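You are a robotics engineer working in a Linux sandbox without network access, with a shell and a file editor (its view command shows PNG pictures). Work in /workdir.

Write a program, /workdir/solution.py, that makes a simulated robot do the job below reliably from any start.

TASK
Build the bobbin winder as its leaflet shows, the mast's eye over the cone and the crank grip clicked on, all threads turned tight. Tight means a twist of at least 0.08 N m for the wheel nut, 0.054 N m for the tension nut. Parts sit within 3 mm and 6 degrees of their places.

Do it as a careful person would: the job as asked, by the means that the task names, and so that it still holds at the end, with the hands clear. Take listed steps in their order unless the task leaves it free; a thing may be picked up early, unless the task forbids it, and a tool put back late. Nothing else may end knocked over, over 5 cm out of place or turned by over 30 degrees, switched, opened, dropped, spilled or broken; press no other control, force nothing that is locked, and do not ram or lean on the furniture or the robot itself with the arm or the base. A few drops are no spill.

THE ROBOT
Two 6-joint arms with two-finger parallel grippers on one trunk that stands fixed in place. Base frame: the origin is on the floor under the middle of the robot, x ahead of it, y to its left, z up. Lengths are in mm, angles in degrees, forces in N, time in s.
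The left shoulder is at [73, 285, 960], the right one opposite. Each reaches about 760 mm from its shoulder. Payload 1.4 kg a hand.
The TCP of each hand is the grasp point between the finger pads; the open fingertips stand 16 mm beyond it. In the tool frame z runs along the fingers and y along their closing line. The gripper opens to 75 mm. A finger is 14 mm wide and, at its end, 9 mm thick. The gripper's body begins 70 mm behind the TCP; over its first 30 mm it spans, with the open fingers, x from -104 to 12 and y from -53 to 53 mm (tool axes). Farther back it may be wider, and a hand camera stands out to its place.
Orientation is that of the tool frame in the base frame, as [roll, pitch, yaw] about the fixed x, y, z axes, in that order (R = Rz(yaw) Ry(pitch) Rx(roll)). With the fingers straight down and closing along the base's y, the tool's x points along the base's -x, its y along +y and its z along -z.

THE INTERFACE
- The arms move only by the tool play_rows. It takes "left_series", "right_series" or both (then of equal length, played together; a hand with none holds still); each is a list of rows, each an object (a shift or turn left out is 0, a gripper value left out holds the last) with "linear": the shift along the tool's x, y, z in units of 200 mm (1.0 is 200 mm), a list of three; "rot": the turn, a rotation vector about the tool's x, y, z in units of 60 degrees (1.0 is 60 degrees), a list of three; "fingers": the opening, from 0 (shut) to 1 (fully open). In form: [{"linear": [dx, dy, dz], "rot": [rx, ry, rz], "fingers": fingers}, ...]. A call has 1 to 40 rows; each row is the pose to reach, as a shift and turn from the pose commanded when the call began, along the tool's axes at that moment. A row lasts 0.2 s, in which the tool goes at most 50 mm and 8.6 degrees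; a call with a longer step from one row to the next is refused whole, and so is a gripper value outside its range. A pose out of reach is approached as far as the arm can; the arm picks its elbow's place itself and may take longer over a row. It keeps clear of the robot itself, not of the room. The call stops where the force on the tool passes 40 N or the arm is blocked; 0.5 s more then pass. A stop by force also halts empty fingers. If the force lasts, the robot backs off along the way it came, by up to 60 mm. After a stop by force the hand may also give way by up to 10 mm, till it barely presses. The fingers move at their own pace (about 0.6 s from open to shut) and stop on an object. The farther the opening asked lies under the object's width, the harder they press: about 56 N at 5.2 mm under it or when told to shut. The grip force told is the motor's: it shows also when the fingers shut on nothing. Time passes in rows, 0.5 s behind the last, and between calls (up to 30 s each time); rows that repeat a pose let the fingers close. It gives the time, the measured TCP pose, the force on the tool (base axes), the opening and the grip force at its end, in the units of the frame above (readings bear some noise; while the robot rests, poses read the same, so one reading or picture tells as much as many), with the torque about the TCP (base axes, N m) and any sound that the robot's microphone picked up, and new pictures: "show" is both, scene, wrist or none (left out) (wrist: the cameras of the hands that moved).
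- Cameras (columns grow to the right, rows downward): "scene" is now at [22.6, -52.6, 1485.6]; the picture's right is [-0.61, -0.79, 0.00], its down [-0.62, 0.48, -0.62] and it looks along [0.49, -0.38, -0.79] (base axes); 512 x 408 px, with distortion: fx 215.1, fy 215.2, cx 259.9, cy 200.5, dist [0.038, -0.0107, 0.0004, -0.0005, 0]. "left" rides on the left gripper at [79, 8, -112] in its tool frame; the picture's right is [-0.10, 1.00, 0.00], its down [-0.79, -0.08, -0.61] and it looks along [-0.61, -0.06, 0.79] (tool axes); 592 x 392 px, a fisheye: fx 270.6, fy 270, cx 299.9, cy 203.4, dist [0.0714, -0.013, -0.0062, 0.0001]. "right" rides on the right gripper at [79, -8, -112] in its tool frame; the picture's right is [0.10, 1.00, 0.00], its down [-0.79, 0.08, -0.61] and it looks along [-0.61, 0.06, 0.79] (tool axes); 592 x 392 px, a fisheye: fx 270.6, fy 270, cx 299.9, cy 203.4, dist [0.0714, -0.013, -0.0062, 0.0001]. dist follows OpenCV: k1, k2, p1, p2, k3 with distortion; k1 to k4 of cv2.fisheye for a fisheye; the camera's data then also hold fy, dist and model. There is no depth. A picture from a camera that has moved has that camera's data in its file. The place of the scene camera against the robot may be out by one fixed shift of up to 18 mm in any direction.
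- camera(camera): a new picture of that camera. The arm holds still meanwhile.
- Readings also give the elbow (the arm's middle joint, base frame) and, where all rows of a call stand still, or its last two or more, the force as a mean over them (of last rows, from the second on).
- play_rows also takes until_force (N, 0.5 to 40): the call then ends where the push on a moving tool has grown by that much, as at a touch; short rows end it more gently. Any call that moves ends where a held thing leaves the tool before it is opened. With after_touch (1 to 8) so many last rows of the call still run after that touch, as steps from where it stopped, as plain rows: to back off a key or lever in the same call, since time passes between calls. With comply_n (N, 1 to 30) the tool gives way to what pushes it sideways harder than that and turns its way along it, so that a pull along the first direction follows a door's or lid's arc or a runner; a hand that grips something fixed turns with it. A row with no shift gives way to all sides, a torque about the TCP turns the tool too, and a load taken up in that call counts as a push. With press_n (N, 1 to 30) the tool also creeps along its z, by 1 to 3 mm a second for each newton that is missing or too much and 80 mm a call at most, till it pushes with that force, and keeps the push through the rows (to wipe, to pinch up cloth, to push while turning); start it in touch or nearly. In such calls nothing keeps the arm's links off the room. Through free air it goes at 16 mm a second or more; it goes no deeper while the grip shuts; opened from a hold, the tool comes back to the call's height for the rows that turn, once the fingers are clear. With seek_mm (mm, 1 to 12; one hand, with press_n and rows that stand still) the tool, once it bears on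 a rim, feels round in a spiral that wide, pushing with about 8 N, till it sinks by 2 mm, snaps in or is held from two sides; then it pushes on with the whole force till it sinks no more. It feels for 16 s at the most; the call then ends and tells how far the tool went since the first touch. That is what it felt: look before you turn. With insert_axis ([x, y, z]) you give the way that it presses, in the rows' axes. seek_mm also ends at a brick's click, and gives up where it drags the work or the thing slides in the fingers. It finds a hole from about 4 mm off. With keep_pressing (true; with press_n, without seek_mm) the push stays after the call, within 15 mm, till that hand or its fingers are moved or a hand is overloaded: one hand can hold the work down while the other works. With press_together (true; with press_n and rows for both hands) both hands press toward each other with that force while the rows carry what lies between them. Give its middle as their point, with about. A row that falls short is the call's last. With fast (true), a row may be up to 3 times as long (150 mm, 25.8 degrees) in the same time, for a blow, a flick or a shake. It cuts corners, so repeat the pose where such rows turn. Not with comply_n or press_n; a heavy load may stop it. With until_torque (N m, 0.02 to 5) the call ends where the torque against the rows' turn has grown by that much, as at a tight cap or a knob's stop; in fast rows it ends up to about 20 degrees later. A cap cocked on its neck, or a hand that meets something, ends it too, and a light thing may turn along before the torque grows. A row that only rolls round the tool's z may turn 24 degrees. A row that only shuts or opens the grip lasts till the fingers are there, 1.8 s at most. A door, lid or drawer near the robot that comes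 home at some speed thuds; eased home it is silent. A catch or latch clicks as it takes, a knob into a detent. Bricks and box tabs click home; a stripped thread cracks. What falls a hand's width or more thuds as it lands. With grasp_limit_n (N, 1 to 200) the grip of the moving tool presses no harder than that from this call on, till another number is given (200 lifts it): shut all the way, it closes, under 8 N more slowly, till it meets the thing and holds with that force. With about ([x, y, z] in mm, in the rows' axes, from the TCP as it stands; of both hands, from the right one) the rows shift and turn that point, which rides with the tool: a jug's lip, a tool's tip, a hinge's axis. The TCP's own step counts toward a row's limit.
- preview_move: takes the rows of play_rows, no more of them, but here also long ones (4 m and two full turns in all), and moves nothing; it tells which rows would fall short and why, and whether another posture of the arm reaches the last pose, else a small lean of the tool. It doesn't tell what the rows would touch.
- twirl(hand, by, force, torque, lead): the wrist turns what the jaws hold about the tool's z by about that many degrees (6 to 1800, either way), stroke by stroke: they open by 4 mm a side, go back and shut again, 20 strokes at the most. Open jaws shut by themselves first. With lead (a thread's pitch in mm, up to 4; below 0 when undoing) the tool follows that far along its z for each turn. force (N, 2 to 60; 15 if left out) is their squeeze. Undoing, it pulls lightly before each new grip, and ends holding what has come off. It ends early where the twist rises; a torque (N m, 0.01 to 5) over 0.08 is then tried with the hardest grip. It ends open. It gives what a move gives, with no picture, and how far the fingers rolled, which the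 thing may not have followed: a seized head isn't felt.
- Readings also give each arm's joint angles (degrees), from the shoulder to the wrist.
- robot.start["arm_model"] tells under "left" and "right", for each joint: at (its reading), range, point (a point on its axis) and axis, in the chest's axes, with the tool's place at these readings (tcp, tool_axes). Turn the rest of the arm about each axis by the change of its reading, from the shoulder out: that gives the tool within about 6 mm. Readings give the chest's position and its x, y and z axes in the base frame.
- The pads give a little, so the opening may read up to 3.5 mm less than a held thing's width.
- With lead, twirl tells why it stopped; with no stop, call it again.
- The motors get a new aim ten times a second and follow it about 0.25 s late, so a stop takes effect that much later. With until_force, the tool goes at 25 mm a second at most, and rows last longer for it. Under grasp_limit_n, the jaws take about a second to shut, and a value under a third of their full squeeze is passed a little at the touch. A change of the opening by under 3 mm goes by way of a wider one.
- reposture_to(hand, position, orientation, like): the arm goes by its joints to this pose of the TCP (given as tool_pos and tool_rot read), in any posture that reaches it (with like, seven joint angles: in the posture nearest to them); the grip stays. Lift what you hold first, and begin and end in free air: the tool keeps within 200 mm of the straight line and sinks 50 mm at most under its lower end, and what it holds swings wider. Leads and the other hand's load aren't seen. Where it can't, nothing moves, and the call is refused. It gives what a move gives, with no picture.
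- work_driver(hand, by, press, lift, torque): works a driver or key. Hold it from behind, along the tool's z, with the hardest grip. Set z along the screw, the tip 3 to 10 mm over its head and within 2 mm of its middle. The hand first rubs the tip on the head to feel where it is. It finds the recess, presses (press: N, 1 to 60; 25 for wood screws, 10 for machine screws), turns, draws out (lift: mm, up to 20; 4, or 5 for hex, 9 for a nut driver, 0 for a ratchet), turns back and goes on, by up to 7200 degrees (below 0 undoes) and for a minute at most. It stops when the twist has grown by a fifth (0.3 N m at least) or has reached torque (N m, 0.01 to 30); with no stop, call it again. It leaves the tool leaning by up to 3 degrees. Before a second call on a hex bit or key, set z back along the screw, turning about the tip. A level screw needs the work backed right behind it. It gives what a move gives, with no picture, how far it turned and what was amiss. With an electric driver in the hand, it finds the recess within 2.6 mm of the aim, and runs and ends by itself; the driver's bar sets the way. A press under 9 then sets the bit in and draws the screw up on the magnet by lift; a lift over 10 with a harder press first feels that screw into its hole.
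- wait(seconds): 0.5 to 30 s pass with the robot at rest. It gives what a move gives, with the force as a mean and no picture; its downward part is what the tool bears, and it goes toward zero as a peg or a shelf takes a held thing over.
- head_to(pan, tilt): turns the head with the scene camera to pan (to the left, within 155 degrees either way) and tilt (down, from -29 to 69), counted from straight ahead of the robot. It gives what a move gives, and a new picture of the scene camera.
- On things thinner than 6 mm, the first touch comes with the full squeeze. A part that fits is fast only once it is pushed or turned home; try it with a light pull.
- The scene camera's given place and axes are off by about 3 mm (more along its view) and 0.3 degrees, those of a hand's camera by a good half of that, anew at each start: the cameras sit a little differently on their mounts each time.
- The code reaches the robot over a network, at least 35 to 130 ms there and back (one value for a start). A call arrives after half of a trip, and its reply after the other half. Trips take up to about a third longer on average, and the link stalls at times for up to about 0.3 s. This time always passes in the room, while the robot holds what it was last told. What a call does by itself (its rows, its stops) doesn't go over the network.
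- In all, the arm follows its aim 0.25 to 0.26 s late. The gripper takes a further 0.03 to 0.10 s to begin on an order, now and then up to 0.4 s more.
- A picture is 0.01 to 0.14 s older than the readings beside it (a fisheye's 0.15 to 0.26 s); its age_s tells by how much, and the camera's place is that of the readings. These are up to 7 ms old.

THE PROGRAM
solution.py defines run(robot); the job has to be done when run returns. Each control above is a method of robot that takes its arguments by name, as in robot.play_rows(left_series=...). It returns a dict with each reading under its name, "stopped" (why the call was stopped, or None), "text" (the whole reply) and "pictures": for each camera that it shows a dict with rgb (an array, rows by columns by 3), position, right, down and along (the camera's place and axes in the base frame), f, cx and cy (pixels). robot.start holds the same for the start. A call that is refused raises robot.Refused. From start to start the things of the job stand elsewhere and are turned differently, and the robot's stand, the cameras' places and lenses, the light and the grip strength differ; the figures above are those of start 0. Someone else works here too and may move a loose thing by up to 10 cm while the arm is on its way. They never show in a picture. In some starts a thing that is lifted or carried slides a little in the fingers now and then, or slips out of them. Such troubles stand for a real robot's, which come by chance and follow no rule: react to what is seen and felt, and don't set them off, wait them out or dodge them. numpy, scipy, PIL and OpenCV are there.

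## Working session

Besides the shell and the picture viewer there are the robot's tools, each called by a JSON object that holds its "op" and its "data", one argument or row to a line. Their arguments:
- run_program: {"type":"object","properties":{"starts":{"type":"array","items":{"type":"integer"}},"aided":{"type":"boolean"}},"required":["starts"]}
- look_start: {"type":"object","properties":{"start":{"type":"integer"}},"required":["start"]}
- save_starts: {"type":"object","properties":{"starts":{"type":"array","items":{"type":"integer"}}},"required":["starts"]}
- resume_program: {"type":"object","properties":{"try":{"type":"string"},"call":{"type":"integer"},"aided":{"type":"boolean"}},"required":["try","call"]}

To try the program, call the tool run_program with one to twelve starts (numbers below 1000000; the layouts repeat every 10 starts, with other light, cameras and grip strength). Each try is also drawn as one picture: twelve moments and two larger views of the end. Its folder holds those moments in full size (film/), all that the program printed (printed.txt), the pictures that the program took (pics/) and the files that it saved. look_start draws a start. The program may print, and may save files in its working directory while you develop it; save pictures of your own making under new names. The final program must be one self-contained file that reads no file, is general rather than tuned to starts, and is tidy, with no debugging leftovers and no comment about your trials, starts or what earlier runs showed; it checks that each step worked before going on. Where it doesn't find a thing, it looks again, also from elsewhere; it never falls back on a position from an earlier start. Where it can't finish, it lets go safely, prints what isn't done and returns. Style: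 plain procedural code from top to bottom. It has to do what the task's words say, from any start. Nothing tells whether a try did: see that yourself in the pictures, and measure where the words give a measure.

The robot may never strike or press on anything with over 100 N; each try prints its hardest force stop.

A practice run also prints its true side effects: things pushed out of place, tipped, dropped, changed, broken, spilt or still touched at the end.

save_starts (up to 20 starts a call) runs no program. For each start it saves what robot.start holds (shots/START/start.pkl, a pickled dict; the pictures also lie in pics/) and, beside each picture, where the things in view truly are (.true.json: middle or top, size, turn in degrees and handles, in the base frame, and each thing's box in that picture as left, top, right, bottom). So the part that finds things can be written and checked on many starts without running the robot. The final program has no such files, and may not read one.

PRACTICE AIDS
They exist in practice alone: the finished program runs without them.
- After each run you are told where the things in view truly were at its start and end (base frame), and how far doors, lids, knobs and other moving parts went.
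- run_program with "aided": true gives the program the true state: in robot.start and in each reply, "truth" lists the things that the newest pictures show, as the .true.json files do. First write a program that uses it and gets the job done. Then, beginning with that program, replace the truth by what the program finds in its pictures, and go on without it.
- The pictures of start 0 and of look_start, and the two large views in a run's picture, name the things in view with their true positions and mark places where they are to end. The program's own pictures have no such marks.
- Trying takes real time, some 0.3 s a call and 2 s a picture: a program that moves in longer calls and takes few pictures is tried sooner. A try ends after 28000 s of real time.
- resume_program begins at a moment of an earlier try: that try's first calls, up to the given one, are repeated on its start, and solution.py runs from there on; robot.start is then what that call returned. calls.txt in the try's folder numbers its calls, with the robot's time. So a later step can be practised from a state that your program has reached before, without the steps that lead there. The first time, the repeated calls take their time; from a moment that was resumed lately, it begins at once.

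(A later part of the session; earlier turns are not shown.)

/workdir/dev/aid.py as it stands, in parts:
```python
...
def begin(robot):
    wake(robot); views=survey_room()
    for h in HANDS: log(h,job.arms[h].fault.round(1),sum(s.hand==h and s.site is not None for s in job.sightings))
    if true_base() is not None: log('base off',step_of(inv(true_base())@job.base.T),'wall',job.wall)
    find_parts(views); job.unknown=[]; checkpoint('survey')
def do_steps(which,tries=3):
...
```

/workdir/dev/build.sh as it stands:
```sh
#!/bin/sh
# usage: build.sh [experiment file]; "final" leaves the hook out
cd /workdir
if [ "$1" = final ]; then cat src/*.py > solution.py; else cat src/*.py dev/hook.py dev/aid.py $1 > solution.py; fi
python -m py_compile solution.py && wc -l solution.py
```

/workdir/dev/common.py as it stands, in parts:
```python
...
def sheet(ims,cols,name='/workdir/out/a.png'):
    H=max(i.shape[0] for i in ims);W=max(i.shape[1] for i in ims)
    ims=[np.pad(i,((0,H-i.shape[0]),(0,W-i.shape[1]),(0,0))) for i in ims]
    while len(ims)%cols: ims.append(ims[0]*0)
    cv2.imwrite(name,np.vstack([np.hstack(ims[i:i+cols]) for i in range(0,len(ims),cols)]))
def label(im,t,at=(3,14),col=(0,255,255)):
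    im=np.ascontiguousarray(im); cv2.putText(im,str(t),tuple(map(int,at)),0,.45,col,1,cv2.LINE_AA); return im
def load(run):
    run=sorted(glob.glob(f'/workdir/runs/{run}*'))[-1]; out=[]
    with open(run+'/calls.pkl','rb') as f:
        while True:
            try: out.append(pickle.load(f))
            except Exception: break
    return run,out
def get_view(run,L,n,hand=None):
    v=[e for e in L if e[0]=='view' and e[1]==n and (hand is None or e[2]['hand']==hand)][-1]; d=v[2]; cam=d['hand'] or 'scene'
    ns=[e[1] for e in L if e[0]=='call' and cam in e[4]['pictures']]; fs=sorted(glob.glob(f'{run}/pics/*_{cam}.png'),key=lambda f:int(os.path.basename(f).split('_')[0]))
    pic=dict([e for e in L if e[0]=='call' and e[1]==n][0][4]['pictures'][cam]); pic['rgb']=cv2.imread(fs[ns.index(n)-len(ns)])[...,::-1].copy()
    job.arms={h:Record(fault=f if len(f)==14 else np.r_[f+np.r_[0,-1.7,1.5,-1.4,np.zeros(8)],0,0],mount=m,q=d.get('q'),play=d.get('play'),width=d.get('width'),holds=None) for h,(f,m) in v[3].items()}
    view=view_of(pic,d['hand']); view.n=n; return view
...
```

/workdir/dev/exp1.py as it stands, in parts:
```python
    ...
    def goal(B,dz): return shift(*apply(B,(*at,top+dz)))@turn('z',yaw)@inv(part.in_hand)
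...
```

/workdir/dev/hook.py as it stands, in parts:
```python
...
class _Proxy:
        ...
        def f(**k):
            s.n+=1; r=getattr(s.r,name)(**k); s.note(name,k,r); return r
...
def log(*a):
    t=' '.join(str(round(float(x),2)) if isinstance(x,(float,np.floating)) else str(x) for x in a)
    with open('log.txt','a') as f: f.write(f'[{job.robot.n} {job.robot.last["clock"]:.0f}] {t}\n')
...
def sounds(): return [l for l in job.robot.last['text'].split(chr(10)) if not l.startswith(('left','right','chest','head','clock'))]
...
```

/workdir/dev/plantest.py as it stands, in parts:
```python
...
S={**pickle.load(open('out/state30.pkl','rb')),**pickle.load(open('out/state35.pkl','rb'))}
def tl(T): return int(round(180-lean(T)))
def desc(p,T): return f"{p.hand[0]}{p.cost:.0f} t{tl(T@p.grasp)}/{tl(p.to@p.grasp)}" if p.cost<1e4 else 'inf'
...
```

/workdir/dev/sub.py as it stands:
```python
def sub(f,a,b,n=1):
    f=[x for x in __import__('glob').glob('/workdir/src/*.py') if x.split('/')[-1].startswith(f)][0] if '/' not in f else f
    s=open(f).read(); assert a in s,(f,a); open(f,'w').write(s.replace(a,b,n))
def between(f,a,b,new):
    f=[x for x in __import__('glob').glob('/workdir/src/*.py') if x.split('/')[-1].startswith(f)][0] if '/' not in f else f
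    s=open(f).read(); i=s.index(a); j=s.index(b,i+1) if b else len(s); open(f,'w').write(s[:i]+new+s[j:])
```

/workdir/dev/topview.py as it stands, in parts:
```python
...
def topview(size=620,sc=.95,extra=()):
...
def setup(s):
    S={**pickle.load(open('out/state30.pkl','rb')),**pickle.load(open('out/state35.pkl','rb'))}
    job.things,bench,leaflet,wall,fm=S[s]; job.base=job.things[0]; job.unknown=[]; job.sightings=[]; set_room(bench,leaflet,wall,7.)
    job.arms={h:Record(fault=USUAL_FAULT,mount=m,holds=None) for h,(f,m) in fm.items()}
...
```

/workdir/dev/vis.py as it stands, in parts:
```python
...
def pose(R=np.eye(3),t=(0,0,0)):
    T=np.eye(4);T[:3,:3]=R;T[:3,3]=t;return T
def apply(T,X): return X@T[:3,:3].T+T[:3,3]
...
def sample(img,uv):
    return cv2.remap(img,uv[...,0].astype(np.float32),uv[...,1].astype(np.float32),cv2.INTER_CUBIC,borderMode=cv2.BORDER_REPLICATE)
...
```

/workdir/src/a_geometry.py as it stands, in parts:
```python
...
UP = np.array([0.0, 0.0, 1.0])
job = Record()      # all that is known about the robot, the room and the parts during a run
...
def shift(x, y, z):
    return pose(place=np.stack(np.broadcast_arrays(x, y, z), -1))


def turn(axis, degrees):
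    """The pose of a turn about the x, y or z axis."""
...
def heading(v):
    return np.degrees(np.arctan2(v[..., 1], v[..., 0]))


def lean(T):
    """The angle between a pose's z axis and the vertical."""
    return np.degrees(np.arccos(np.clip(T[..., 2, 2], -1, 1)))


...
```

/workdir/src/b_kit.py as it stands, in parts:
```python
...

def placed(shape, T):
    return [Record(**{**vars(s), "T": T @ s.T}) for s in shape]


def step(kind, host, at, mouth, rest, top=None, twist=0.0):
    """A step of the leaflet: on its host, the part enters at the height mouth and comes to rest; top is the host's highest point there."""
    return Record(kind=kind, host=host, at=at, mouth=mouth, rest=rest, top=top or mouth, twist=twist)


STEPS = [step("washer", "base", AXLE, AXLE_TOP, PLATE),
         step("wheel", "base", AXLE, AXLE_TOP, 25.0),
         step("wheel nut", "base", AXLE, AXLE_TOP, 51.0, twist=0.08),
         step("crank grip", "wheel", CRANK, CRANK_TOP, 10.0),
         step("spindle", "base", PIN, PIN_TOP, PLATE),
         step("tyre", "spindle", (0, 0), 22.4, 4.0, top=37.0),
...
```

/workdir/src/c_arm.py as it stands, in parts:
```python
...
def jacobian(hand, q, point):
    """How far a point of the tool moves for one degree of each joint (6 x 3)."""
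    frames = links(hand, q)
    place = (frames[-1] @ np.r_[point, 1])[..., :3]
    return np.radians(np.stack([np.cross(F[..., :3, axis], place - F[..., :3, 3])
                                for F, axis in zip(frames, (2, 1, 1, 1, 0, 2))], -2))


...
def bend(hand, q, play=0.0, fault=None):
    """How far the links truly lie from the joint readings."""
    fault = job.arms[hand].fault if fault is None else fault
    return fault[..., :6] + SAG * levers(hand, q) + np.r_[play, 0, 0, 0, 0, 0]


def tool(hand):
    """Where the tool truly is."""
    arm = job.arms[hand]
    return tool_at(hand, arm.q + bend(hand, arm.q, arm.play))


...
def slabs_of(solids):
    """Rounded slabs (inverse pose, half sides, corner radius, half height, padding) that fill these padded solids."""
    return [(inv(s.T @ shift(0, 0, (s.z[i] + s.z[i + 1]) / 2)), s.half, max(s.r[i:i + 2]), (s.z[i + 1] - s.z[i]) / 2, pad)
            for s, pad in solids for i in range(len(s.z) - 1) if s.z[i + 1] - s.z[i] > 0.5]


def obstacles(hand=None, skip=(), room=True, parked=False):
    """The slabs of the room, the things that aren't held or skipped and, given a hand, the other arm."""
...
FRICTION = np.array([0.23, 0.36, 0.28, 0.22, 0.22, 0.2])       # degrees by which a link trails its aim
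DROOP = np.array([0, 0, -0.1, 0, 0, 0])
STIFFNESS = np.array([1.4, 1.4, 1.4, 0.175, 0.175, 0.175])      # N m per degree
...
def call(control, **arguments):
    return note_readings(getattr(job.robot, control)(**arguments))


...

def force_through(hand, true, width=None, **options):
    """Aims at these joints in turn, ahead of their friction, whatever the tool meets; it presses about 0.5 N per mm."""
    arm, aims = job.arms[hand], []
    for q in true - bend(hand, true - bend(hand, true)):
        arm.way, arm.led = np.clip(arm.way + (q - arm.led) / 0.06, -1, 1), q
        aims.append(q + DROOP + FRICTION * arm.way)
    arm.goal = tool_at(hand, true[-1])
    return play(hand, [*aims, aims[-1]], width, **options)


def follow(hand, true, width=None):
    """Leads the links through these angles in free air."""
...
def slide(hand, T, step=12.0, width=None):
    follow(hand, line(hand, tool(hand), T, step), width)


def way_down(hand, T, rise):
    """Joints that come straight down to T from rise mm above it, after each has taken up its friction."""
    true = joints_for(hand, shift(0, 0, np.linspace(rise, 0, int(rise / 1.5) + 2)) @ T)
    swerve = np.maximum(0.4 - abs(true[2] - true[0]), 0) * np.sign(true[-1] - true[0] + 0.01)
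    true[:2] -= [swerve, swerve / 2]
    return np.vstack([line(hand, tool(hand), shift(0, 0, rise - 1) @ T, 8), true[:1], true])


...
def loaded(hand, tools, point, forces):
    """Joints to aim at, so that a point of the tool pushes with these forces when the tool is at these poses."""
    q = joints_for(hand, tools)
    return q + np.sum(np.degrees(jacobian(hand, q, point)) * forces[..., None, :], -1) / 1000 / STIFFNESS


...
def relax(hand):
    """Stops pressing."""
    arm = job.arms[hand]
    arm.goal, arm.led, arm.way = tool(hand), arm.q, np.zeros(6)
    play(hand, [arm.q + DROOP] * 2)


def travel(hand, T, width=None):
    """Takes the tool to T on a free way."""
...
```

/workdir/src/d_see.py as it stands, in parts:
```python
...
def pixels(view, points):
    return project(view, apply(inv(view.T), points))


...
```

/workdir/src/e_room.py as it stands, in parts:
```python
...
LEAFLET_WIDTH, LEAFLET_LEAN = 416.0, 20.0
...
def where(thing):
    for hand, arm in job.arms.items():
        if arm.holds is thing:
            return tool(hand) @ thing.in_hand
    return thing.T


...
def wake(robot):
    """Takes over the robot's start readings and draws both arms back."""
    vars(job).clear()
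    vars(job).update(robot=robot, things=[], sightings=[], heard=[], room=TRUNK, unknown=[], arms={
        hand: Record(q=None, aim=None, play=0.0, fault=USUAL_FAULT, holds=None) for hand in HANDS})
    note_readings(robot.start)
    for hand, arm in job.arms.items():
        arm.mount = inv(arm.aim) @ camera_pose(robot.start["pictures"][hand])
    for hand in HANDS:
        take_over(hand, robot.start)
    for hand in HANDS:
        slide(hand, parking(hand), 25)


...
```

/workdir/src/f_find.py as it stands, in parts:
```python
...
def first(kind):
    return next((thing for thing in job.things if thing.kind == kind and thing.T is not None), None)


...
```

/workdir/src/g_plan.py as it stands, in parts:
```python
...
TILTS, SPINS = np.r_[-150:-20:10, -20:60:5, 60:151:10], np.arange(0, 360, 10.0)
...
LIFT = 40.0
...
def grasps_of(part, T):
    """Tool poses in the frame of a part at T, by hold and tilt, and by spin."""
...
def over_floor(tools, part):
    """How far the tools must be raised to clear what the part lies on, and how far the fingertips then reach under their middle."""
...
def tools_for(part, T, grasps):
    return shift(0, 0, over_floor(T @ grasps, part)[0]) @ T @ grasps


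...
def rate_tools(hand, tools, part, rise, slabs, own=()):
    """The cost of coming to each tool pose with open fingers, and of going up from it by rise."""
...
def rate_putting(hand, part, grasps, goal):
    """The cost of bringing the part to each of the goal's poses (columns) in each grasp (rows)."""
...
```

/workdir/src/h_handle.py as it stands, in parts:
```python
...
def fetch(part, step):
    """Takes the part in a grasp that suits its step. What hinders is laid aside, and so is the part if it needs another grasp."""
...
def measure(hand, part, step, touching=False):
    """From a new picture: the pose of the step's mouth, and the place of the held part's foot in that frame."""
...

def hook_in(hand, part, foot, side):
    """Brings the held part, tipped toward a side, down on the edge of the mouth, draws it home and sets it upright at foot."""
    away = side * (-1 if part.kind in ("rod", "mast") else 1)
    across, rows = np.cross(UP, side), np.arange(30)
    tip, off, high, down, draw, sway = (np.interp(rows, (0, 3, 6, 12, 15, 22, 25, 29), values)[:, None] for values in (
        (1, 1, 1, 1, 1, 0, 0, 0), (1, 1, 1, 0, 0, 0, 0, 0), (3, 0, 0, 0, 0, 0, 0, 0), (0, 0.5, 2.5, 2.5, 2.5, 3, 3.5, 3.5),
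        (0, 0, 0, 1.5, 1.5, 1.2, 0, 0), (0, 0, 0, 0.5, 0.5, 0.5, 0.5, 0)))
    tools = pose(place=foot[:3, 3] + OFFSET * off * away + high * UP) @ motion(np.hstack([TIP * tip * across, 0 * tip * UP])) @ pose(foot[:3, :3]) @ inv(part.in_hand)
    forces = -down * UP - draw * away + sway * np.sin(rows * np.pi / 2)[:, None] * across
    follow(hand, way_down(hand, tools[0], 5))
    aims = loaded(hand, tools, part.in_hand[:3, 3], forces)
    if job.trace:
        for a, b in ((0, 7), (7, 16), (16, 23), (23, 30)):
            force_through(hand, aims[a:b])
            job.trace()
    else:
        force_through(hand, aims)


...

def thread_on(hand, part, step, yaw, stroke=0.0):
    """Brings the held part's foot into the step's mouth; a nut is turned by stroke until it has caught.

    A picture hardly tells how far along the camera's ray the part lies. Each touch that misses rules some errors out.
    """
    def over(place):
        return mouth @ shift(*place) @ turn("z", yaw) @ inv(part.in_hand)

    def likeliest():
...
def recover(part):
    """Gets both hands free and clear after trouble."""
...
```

```bash
cd /workdir; cat dev/leaf.py; ls runs/023_start50/pics | head -20; cat dev/topview.py
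```

```text
import numpy as np,pickle,cv2
from scipy.optimize import least_squares
d=pickle.load(open('shots/0/start.pkl','rb')); c=d['pictures']['scene']
K=np.array([[c['f'],0,c['cx']],[0,c['fy'],c['cy']],[0,0,1]])
def ray(u,v):
    x,y=cv2.undistortPoints(np.array([[[u,v]]],float),K,c['dist'])[0,0]
    return x*c['right']+y*c['down']+c['along']
def onz(u,v,z): r=ray(u,v); return c['position']+r*(z-c['position'][2])/r[2]
BL=onz(264/1.6,342/1.6,740);BR=onz(390/1.6,272/1.6,740);print(BL,BR,np.linalg.norm(BL-BR))
e=(BR-BL)/np.linalg.norm(BR-BL)
for B,uv in [(BL,(190,226)),(BR,(357,167))]:
    r=ray(uv[0]/1.6,uv[1]/1.6); t=(B-c['position'])@e/(r@e); print(c['position']+t*r)
for uv in [(530,330),(395,220),(335,470),(300,415),(178,545)]: print(uv,onz(uv[0]/1.6,uv[1]/1.6,740))
000_left.json
000_left.png
000_right.json
000_right.png
000_scene.json
000_scene.png
006_scene.json
006_scene.png
009_right.json
009_right.png
012_right.json
012_right.png
014_right.json
014_right.png
017_right.json
017_right.png
020_right.json
020_right.png
022_right.json
022_right.png
exec(open('/workdir/dev/common.py').read())
def topview(size=620,sc=.95,extra=()):
    im=np.full((size,size,3),255,np.uint8); c=apply(job.bench,(-170,-310,0))
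    def px(p): p=np.asarray(p); return np.round(np.stack([size/2-(p[...,1]-c[1])*sc,size/2-(p[...,0]-c[0])*sc],-1)).astype(np.int32)
    def poly(s,col,th):
        cen,out=circuit(s,3); pts=np.vstack([apply(s.T,cen+r*out+z*UP) for r,z in zip(s.r,s.z)]); cv2.polylines(im,[cv2.convexHull(px(pts))],True,col,th,cv2.LINE_AA)
    for s,pad in job.room[1:]: poly(s,(150,150,150),1)
    for t in job.things:
        if t.T is not None:
            for s in placed(t.shape,t.T): poly(s,(0,0,200) if t.kind=='mast' else (0,0,0),1)
            cv2.putText(im,t.kind,tuple(px(t.T[:3,3])+[8,-8]),0,.35,(200,0,0),1,cv2.LINE_AA)
    for h in HANDS:
        for r in (500,600,700): cv2.circle(im,tuple(px(shoulder(h))),int(r*sc),(0,200,0) if h=='left' else (0,180,255),1,cv2.LINE_AA)
    for m,r in extra:
        for a,b in zip(m,r): cv2.circle(im,tuple(px(a)),int(b*sc),(200,0,200),1,cv2.LINE_AA)
    return im
def setup(s):
    S={**pickle.load(open('out/state30.pkl','rb')),**pickle.load(open('out/state35.pkl','rb'))}
    job.things,bench,leaflet,wall,fm=S[s]; job.base=job.things[0]; job.unknown=[]; job.sightings=[]; set_room(bench,leaflet,wall,7.)
    job.arms={h:Record(fault=USUAL_FAULT,mount=m,holds=None) for h,(f,m) in fm.items()}
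if __name__=='__main__' and sys.argv[0].endswith('topview.py'):
    ims=[]
    for s in map(int,sys.argv[1:]): setup(s); ims.append(label(topview(),s,col=(0,0,0)))
    sheet(ims,2)
```

```bash
cd /workdir; cat > /tmp/l.py <<'E'
exec(open('/workdir/dev/common.py').read())
best=[]
for r in ('023_start50','023_start51','023_start52','023_start53','023_start54','023_start57'):
    run,L=load(r); st,_=pickle.load(open(sorted(glob.glob(run+'/ckpt_*.pkl'),key=lambda f:int(f.split('_')[-1][:-4]))[0],'rb'))
    lf=st['leaflet']@turn('y',LEAFLET_LEAN-90)
    for e in L:
        if e[0]=='view' and e[2]['hand']:
            v=Record(T=e[2]['T'],lens=e[2]['lens']); P=apply(lf,[(x,y,0) for x in (30,290) for y in (-190,190)]); uv=pixels(v,P)
            if (uv>0).all() and (uv<(592,300)).all(): best.append((cv2.contourArea(cv2.convexHull(uv.astype(np.float32))),r,e[1],lf))
best.sort(key=lambda b:-b[0]); print([b[:3] for b in best[:4]])
_,r,n,lf=best[0]; run,L=load(r); v=get_view(run,L,n)
x,y=np.meshgrid(np.arange(320,-10,-.4),np.arange(220,-220,-.4),indexing='ij')
cv2.imwrite('out/a.png',sample(v.rgb,pixels(v,apply(lf,np.stack([x,y,0*x],-1))),cv2.INTER_CUBIC)[...,::-1]); print('ok')
E
python /tmp/l.py
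```

```text
[(28399.754023178015, '023_start53', 30), (26639.357403519447, '023_start50', 20), (26466.976370455348, '023_start50', 30), (26465.328687896486, '023_start50', 24)]
ok
```

View /workdir/out/a.png

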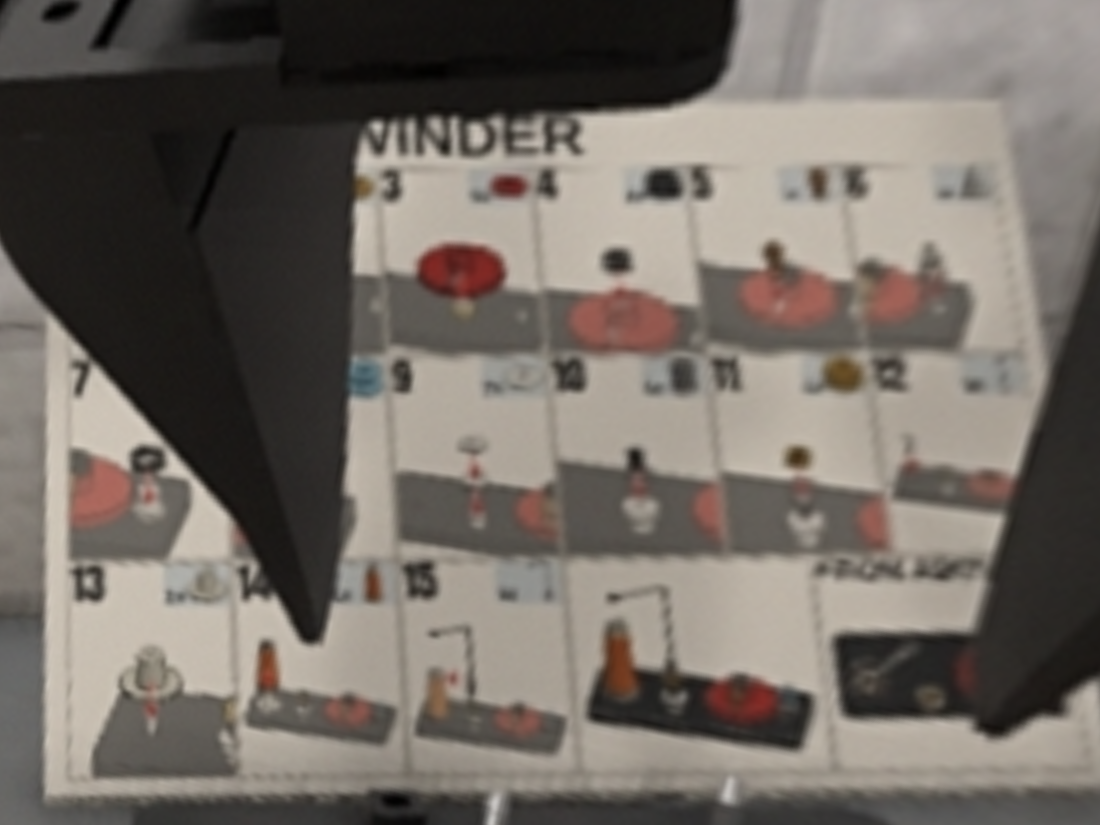

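```bash
cd /workdir; cat > /tmp/p.py <<'E'
exec(open('/workdir/dev/common.py').read())
def tl(T): return np.round((180-lean(T))*np.sign(-T[...,2,0])).astype(int)
st,_=pickle.load(open('runs/023_start50/ckpt_98.pkl','rb')); vars(job).update(st)
part=first('wheel'); T=part.T; hand='right'; print(T[:3,3], job.wall, apply(inv(job.bench),T[:3,3]))
grasps=grasps_of(part,T); tools,bite=tools_for(part,T,grasps),over_floor(T@grasps,part)[1]
own=slabs_of([(s,0) for s in placed(part.shape,T)])
c1=rate_tools(hand,tools,part,LIFT,obstacles(hand,[part],parked=True),own)
c2=rate_tools(hand,tools,part,LIFT,obstacles(hand,[part],parked=True))
c3=rate_tools(hand,tools,part,LIFT,obstacles(hand,[part],parked=True)[:1])
for i,t in enumerate(TILTS):
    if -40<=t<=70: print(t,bite[i].max().round(1),c1[i].min().round(1),c2[i].min().round(1),c3[i].min().round(1))
E
python /tmp/p.py
```

```text
[ 461.33 -617.68  739.96] 594.0 [-215.26 -552.76   -0.04]
-40 9.9 1785.7 1698.4 2.0
-30 9.6 163.6 124.4 1.7
-20 9.0 1659.9 1639.3 1.5
-15 8.6 1654.9 1639.3 1.5
-10 8.1 1650.8 1639.2 1.4
-5 7.6 1648.4 1639.5 1.3
0 7.0 1648.3 1639.9 1.3
5 7.6 1653.7 1647.6 1.1
10 8.1 1795.3 1790.2 0.0
15 8.6 3280.0 3275.5 0.0
20 9.0 3279.9 3275.5 0.0
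25 9.3 3257.9 3253.8 0.0
30 9.6 3227.1 3223.0 0.0
35 9.8 1820.1 1810.8 0.0
40 9.9 101.0 91.2 0.0
45 9.9 15.5 5.1 0.0
50 9.9 18.2 5.4 0.1
55 9.8 58.4 31.1 26.6
60 9.6 1684.0 1656.1 1637.7
70 9.0 1727.7 1698.7 1637.7
```

```bash
cd /workdir; sed -i 's/def tl(T): return int(round(180-lean(T)))/def tl(T): return int(round((180-lean(T))*np.sign(-T[2,0])))/' dev/plantest.py; (python dev/plantest.py 30 31 32 33 34 > /tmp/a.txt & python dev/plantest.py 35 36 37 38 39 > /tmp/b.txt; wait); cat /tmp/a.txt /tmp/b.txt
```

```text
30 52s  | washer: r14 t25/25 | wheel: r21 t45/45 | wheel nut: r10 t20/20 range160 | crank grip: r8 t15/15 | spindle: r5 t25/25 | tyre: r6 t25/25 | bobbin: r5 t15/15 | disc: r9 t15/15 | disc: r11 t20/20 | spring: r7 t15/15 | tension nut: r4 t10/10 range220 | rod: r4 t20/20 | seat: r5 t15/15 | cone: r18 t20/20 | mast: (56) VIA r4 t21/14 r21 t-21/70
31 75s  | washer: l14 t25/25 | wheel: ASIDE mast r9 t23/34 l9 t30/30 | wheel nut: l5 t10/10 range220 | crank grip: l16 t45/45 | spindle: l4 t20/20 | tyre: l4 t20/20 | bobbin: l7 t-30/-30 | disc: l8 t15/15 | disc: l11 t20/20 | spring: l7 t15/15 | tension nut: l3 t10/10 range230 | rod: r6 t46/45 | seat: r8 t35/35 | cone: r19 t40/40 | mast: (68) VIA r4 t34/34 r23 t-21/70
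32 84s  | washer: l14 t25/25 | wheel: l19 t50/50 | wheel nut: l4 t10/10 range220 | crank grip: l8 t15/15 | spindle: l4 t25/25 | tyre: l5 t20/20 | bobbin: l5 t10/10 | disc: l8 t20/20 | disc: l11 t20/20 | spring: l7 t20/20 | tension nut: (inf) VIA r13 t40/40 l11 t25/25 range140 | rod: l7 t50/50 | seat: l7 t30/30 | cone: l21 t55/55 | mast: (104) VIA r4 t41/41 l56 t52/-40
33 37s  | washer: r14 t25/25 | wheel: r5 t15/15 | wheel nut: r5 t10/10 range220 | crank grip: r8 t15/15 | spindle: r8 t-5/-5 | tyre: r18 t-10/-10 | bobbin: r5 t-5/-5 | disc: r9 t15/15 | disc: r11 t20/20 | spring: r8 t-30/-30 | tension nut: r30 t-15/-15 range130 | rod: r4 t15/15 | seat: r5 t10/10 | cone: r19 t-30/-30 | mast: (inf) VIA r8 t38/39 r21 t-21/70
34 21s  | washer: l14 t25/25 | wheel: ASIDE mast l24 t41/48 l11 t35/35 | wheel nut: l15 t25/25 range130 | crank grip: l9 t25/25 | spindle: l6 t30/30 | tyre: l6 t30/30 | bobbin: l6 t30/30 | disc: l8 t15/15 | disc: l11 t20/20 | spring: l23 t45/45 | tension nut: l15 t45/45 range170 | rod: l6 t45/45 | seat: l5 t10/10 | cone: l23 t60/60 | mast: l17 t41/-50
35 49s  | washer: l14 t20/20 | wheel: l8 t30/30 | wheel nut: l4 t10/10 range230 | crank grip: l8 t15/15 | spindle: l4 t20/20 | tyre: (119) VIA r28 t50/50 l4 t20/20 | bobbin: r15 t45/45 | disc: l8 t15/15 | disc: l11 t20/20 | spring: l7 t15/15 | tension nut: l5 t10/10 range220 | rod: l5 t41/40 | seat: l5 t-10/-10 | cone: r20 t50/50 | mast: inf
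36 43s  | washer: l14 t20/20 | wheel: l10 t30/30 | wheel nut: l5 t5/5 range230 | crank grip: l8 t15/15 | spindle: l4 t15/15 | tyre: l5 t10/10 | bobbin: l5 t10/10 | disc: l8 t15/15 | disc: l11 t20/20 | spring: l8 t30/30 | tension nut: l3 t5/5 range230 | rod: l4 t26/25 | seat: ASIDE mast r78 t58/54 r115 t55/55 | cone: l22 t55/55 | mast: l10 t41/-50
37 74s  | washer: r14 t25/25 | wheel: r7 t30/30 | wheel nut: r5 t15/15 range190 | crank grip: r8 t15/15 | spindle: r5 t20/20 | tyre: ASIDE mast r6 t17/19 r5 t20/20 | bobbin: r5 t15/15 | disc: r8 t15/15 | disc: r11 t20/20 | spring: r8 t25/25 | tension nut: r7 t30/30 range180 | rod: r4 t25/25 | seat: r5 t10/10 | cone: r17 t15/15 | mast: (131) VIA r5 t44/44 r44 t42/-50 yaw90 r10 t50/50
38 63s  | washer: ASIDE mast l56 t37/-44 l14 t30/30 | wheel: r7 t35/35 | wheel nut: l22 t40/40 range120 | crank grip: r8 t25/25 | spindle: l15 t45/45 | tyre: l15 t40/40 | bobbin: r11 t40/40 | disc: l8 t15/15 | disc: l11 t20/20 | spring: l7 t15/15 | tension nut: l6 t15/15 range170 | rod: r8 t55/55 | seat: l5 t10/10 | cone: r18 t30/30 | mast: (61) VIA r3 t16/16 r23 t-21/70
39 79s  | washer: l14 t25/25 | wheel: (93) VIA r10 t45/45 l5 t15/15 | wheel nut: l4 t5/5 range230 | crank grip: l8 t15/15 | spindle: l4 t15/15 | tyre: l5 t20/20 | bobbin: l24 t45/45 | disc: l9 t25/25 | disc: l11 t25/25 | spring: l12 t40/40 | tension nut: l18 t35/35 range120 | rod: ASIDE mast l89 t-39/58 l7 t50/50 | seat: l7 t35/35 | cone: l19 t40/40 | mast: (87) VIA r3 t26/26 r53 t-21/70 yaw180 l47 t36/36 yaw90 l11 t55/55
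```

```bash
cd /workdir; cat > /tmp/t.py <<'E'
exec(open('/workdir/dev/topview.py').read())
ims=[]
for s in range(30,40): setup(s); ims.append(label(topview(480,.72),s,col=(0,0,0)))
sheet(ims,4,'/workdir/out/b.png')
E
python /tmp/t.py
```

```text
(no output)
```

View /workdir/out/b.png

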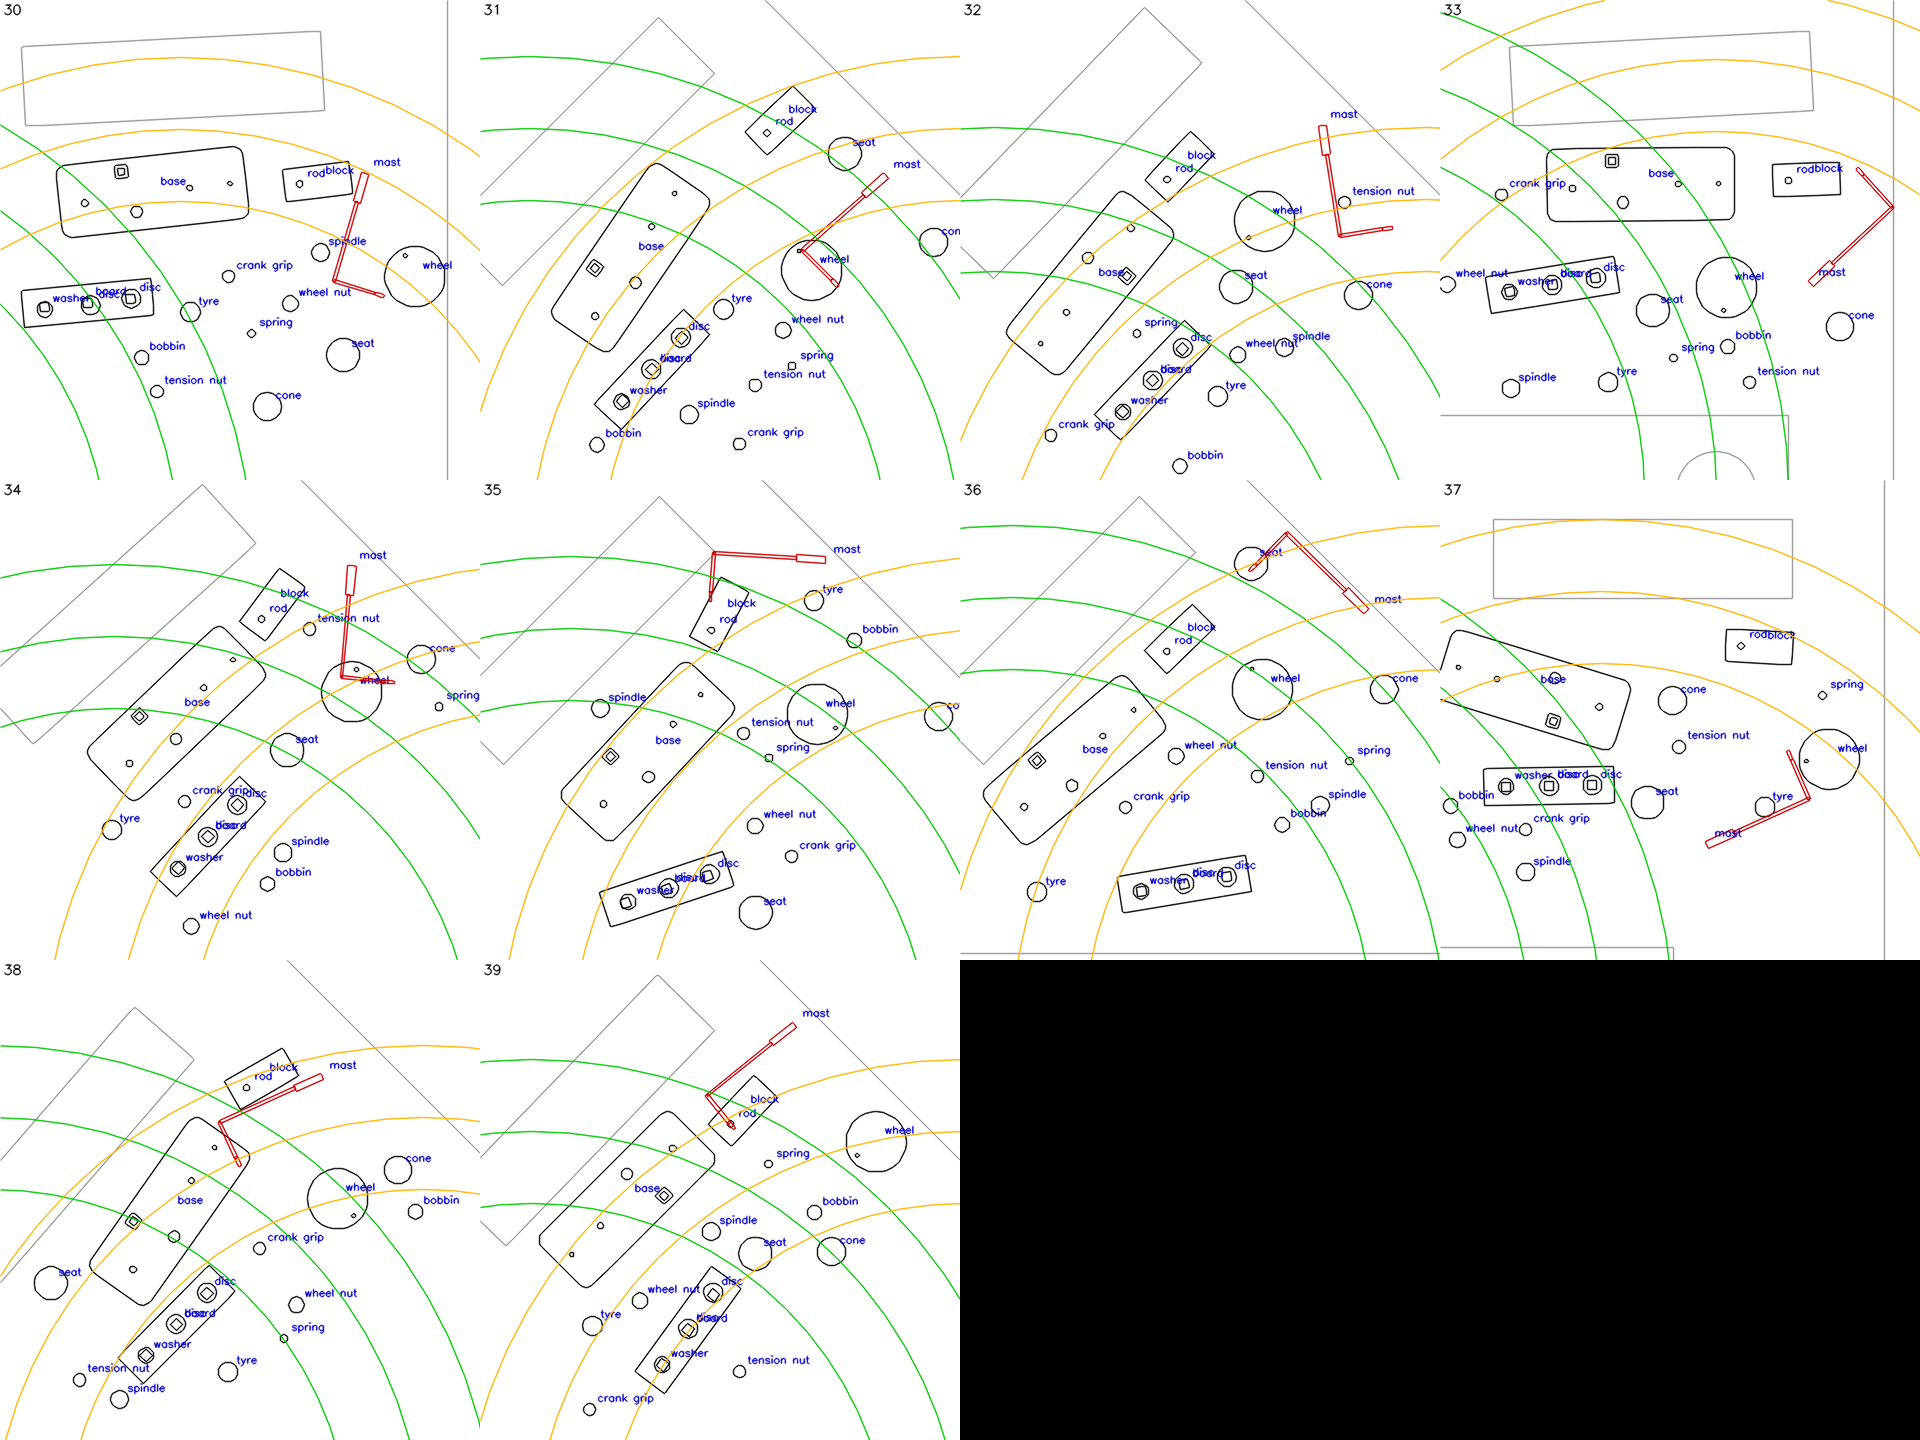

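```bash
cd /workdir; cp -r src out/src_023; python - <<'E'
exec(open('dev/sub.py').read())
sub('b','''def placed(shape, T):''','''WEIGHTS = {"wheel": 0.6, "spindle": 0.5, "mast": 0.35, "rod": 0.2, "cone": 0.25}      # N; the other parts weigh little


def placed(shape, T):''')
sub('c','''    arm, aims = job.arms[hand], []
    for q in true - bend(hand, true - bend(hand, true)):
        arm.way, arm.led = np.clip(arm.way + (q - arm.led) / 0.06, -1, 1), q
        aims.append(q + DROOP + FRICTION * arm.way)
''','''    arm, aims = job.arms[hand], []
    carried = yielding(hand, true, arm.holds.in_hand[:3, 3], WEIGHTS.get(arm.holds.kind, 0.05) * UP) if arm.holds else 0 * true
    for q, extra in zip(true - bend(hand, true - bend(hand, true)), carried):
        arm.way, arm.led = np.clip(arm.way + (q - arm.led) / 0.06, -1, 1), q
        aims.append(q + extra + DROOP + FRICTION * arm.way)
''')
sub('c','''def force_through(''','''def yielding(hand, q, point, forces):
    """The degrees by which the joints give way to a force on a point of the tool."""
    return np.sum(np.degrees(jacobian(hand, q, point)) * forces[..., None, :], -1) / 1000 / STIFFNESS


def force_through(''')
sub('c','''    return q + np.sum(np.degrees(jacobian(hand, q, point)) * forces[..., None, :], -1) / 1000 / STIFFNESS
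''','''    return q + yielding(hand, q, point, forces)
''')
between('h','def hook_in','def thread_on','''def rub(hand, part, T, radius, newtons, drag=0.2, half=3):
    """Presses the held part down and rubs its foot to and fro, in all directions, through its place with the tool at T."""
    beat = np.arange(1, 40)[:, None] * np.pi / half
    angle = beat * half / 39 + job.rng.uniform(0, np.pi)
    way = np.hstack([np.cos(angle), np.sin(angle), 0 * angle])
    forces = newtons * (drag * np.cos(beat - 0.5) * way * (beat < beat[-1]) - UP)
    force_through(hand, loaded(hand, pose(place=radius * np.sin(beat) * way * (beat < beat[-1])) @ T, part.in_hand[:3, 3], forces))


''')
sub('e','unknown=[], arms','unknown=[], rng=np.random.default_rng(0), arms')
E
cat > dev/exp9.py <<'E'
def trials(hand,part,step,yaw,todo):
    arm=job.arms[hand]; out=[]
    mouth = pose(job.base.T[:3, :3], apply(first(step.host).T, (*step.at, step.mouth)))
    over=lambda p: mouth@shift(*p)@turn('z',yaw)@inv(part.in_hand)
    now=lambda: apply(inv(mouth),where(part)[:3,3]).round(1)
    travel(hand, over(16*UP)); mouth,miss=measure(hand,part,step); drift=np.zeros(3)
    for k,(e,cfg) in enumerate(todo):
        e=np.r_[e,0]
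        follow(hand, way_down(hand, over(e-drift+5 * UP), 7))
        if k%3==0: mouth,miss=measure(hand,part,step)
        follow(hand, way_down(hand, over(e-drift+1.5*UP), 4)); a=now()
        force_through(hand,loaded(hand,over(e-drift),part.in_hand[:3,3],-2.5*np.array([.3,.6,1,1,1])[:,None]*UP)); seq=[a,now()]
        for j in range(4):
            if seq[-1][2]<-1.8: break
            if cfg=='seek':
                r=call('play_rows',**{hand+'_series':[{}]*2},press_n=5,seek_mm=4,insert_axis=(-tool(hand)[2,:3]).tolist()); log('SEEK',sounds(),now()); measure(hand,part,step,True); return
            rub(hand,part,over(e-drift),*cfg); seq.append(now())
        log('TRIAL',e[:2],cfg,'IN' if seq[-1][2]<-1.8 else 'out',len(seq)-2,*seq); out.append(len(seq)-2 if seq[-1][2]<-1.8 else 'x')
        if k<2: measure(hand,part,step,True)
        h=now()[2]; relax(hand); slide(hand,shift(0,0,14-h)@tool(hand),4)
    print(part.kind,out)
def main(robot):
    begin(robot); k=int(_os.getcwd().split('start')[-1])%10
    if k==3: step=STEPS[11]
    elif k==4: step=STEPS[4]
    else: do_steps([0,1],2); step=STEPS[3]
    part=first(step.kind)
    for n in range(3):
        try: hand,goal=fetch(part,step); break
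        except Trouble as e: log('TROUBLE',e); recover(part)
    start=np.argmin(rate_putting(hand, part, inv(part.in_hand)[None], goal)[0]); yaw=heading((inv(job.base.T) @ goal.poses[start])[:3, 0])
    cfgs=[(1.5,2.5,.2,3),(2.5,2.5,.2,3),(1.5,4.,.2,3),(2.,2.5,0.,3),(2.,2.5,.2,2),(2.,2.5,.2,5)]
    es=[(0,0),(1.,0),(-.5,.9),(-.5,-.9)]
    trials(hand,part,step,yaw,[(es[(i+j)%4],c) for i in range(3) for j,c in enumerate(cfgs)]+[((1.2,1.),'seek')]*2)
E
dev/build.sh dev/exp9.py
```

```text
2111 solution.py
```

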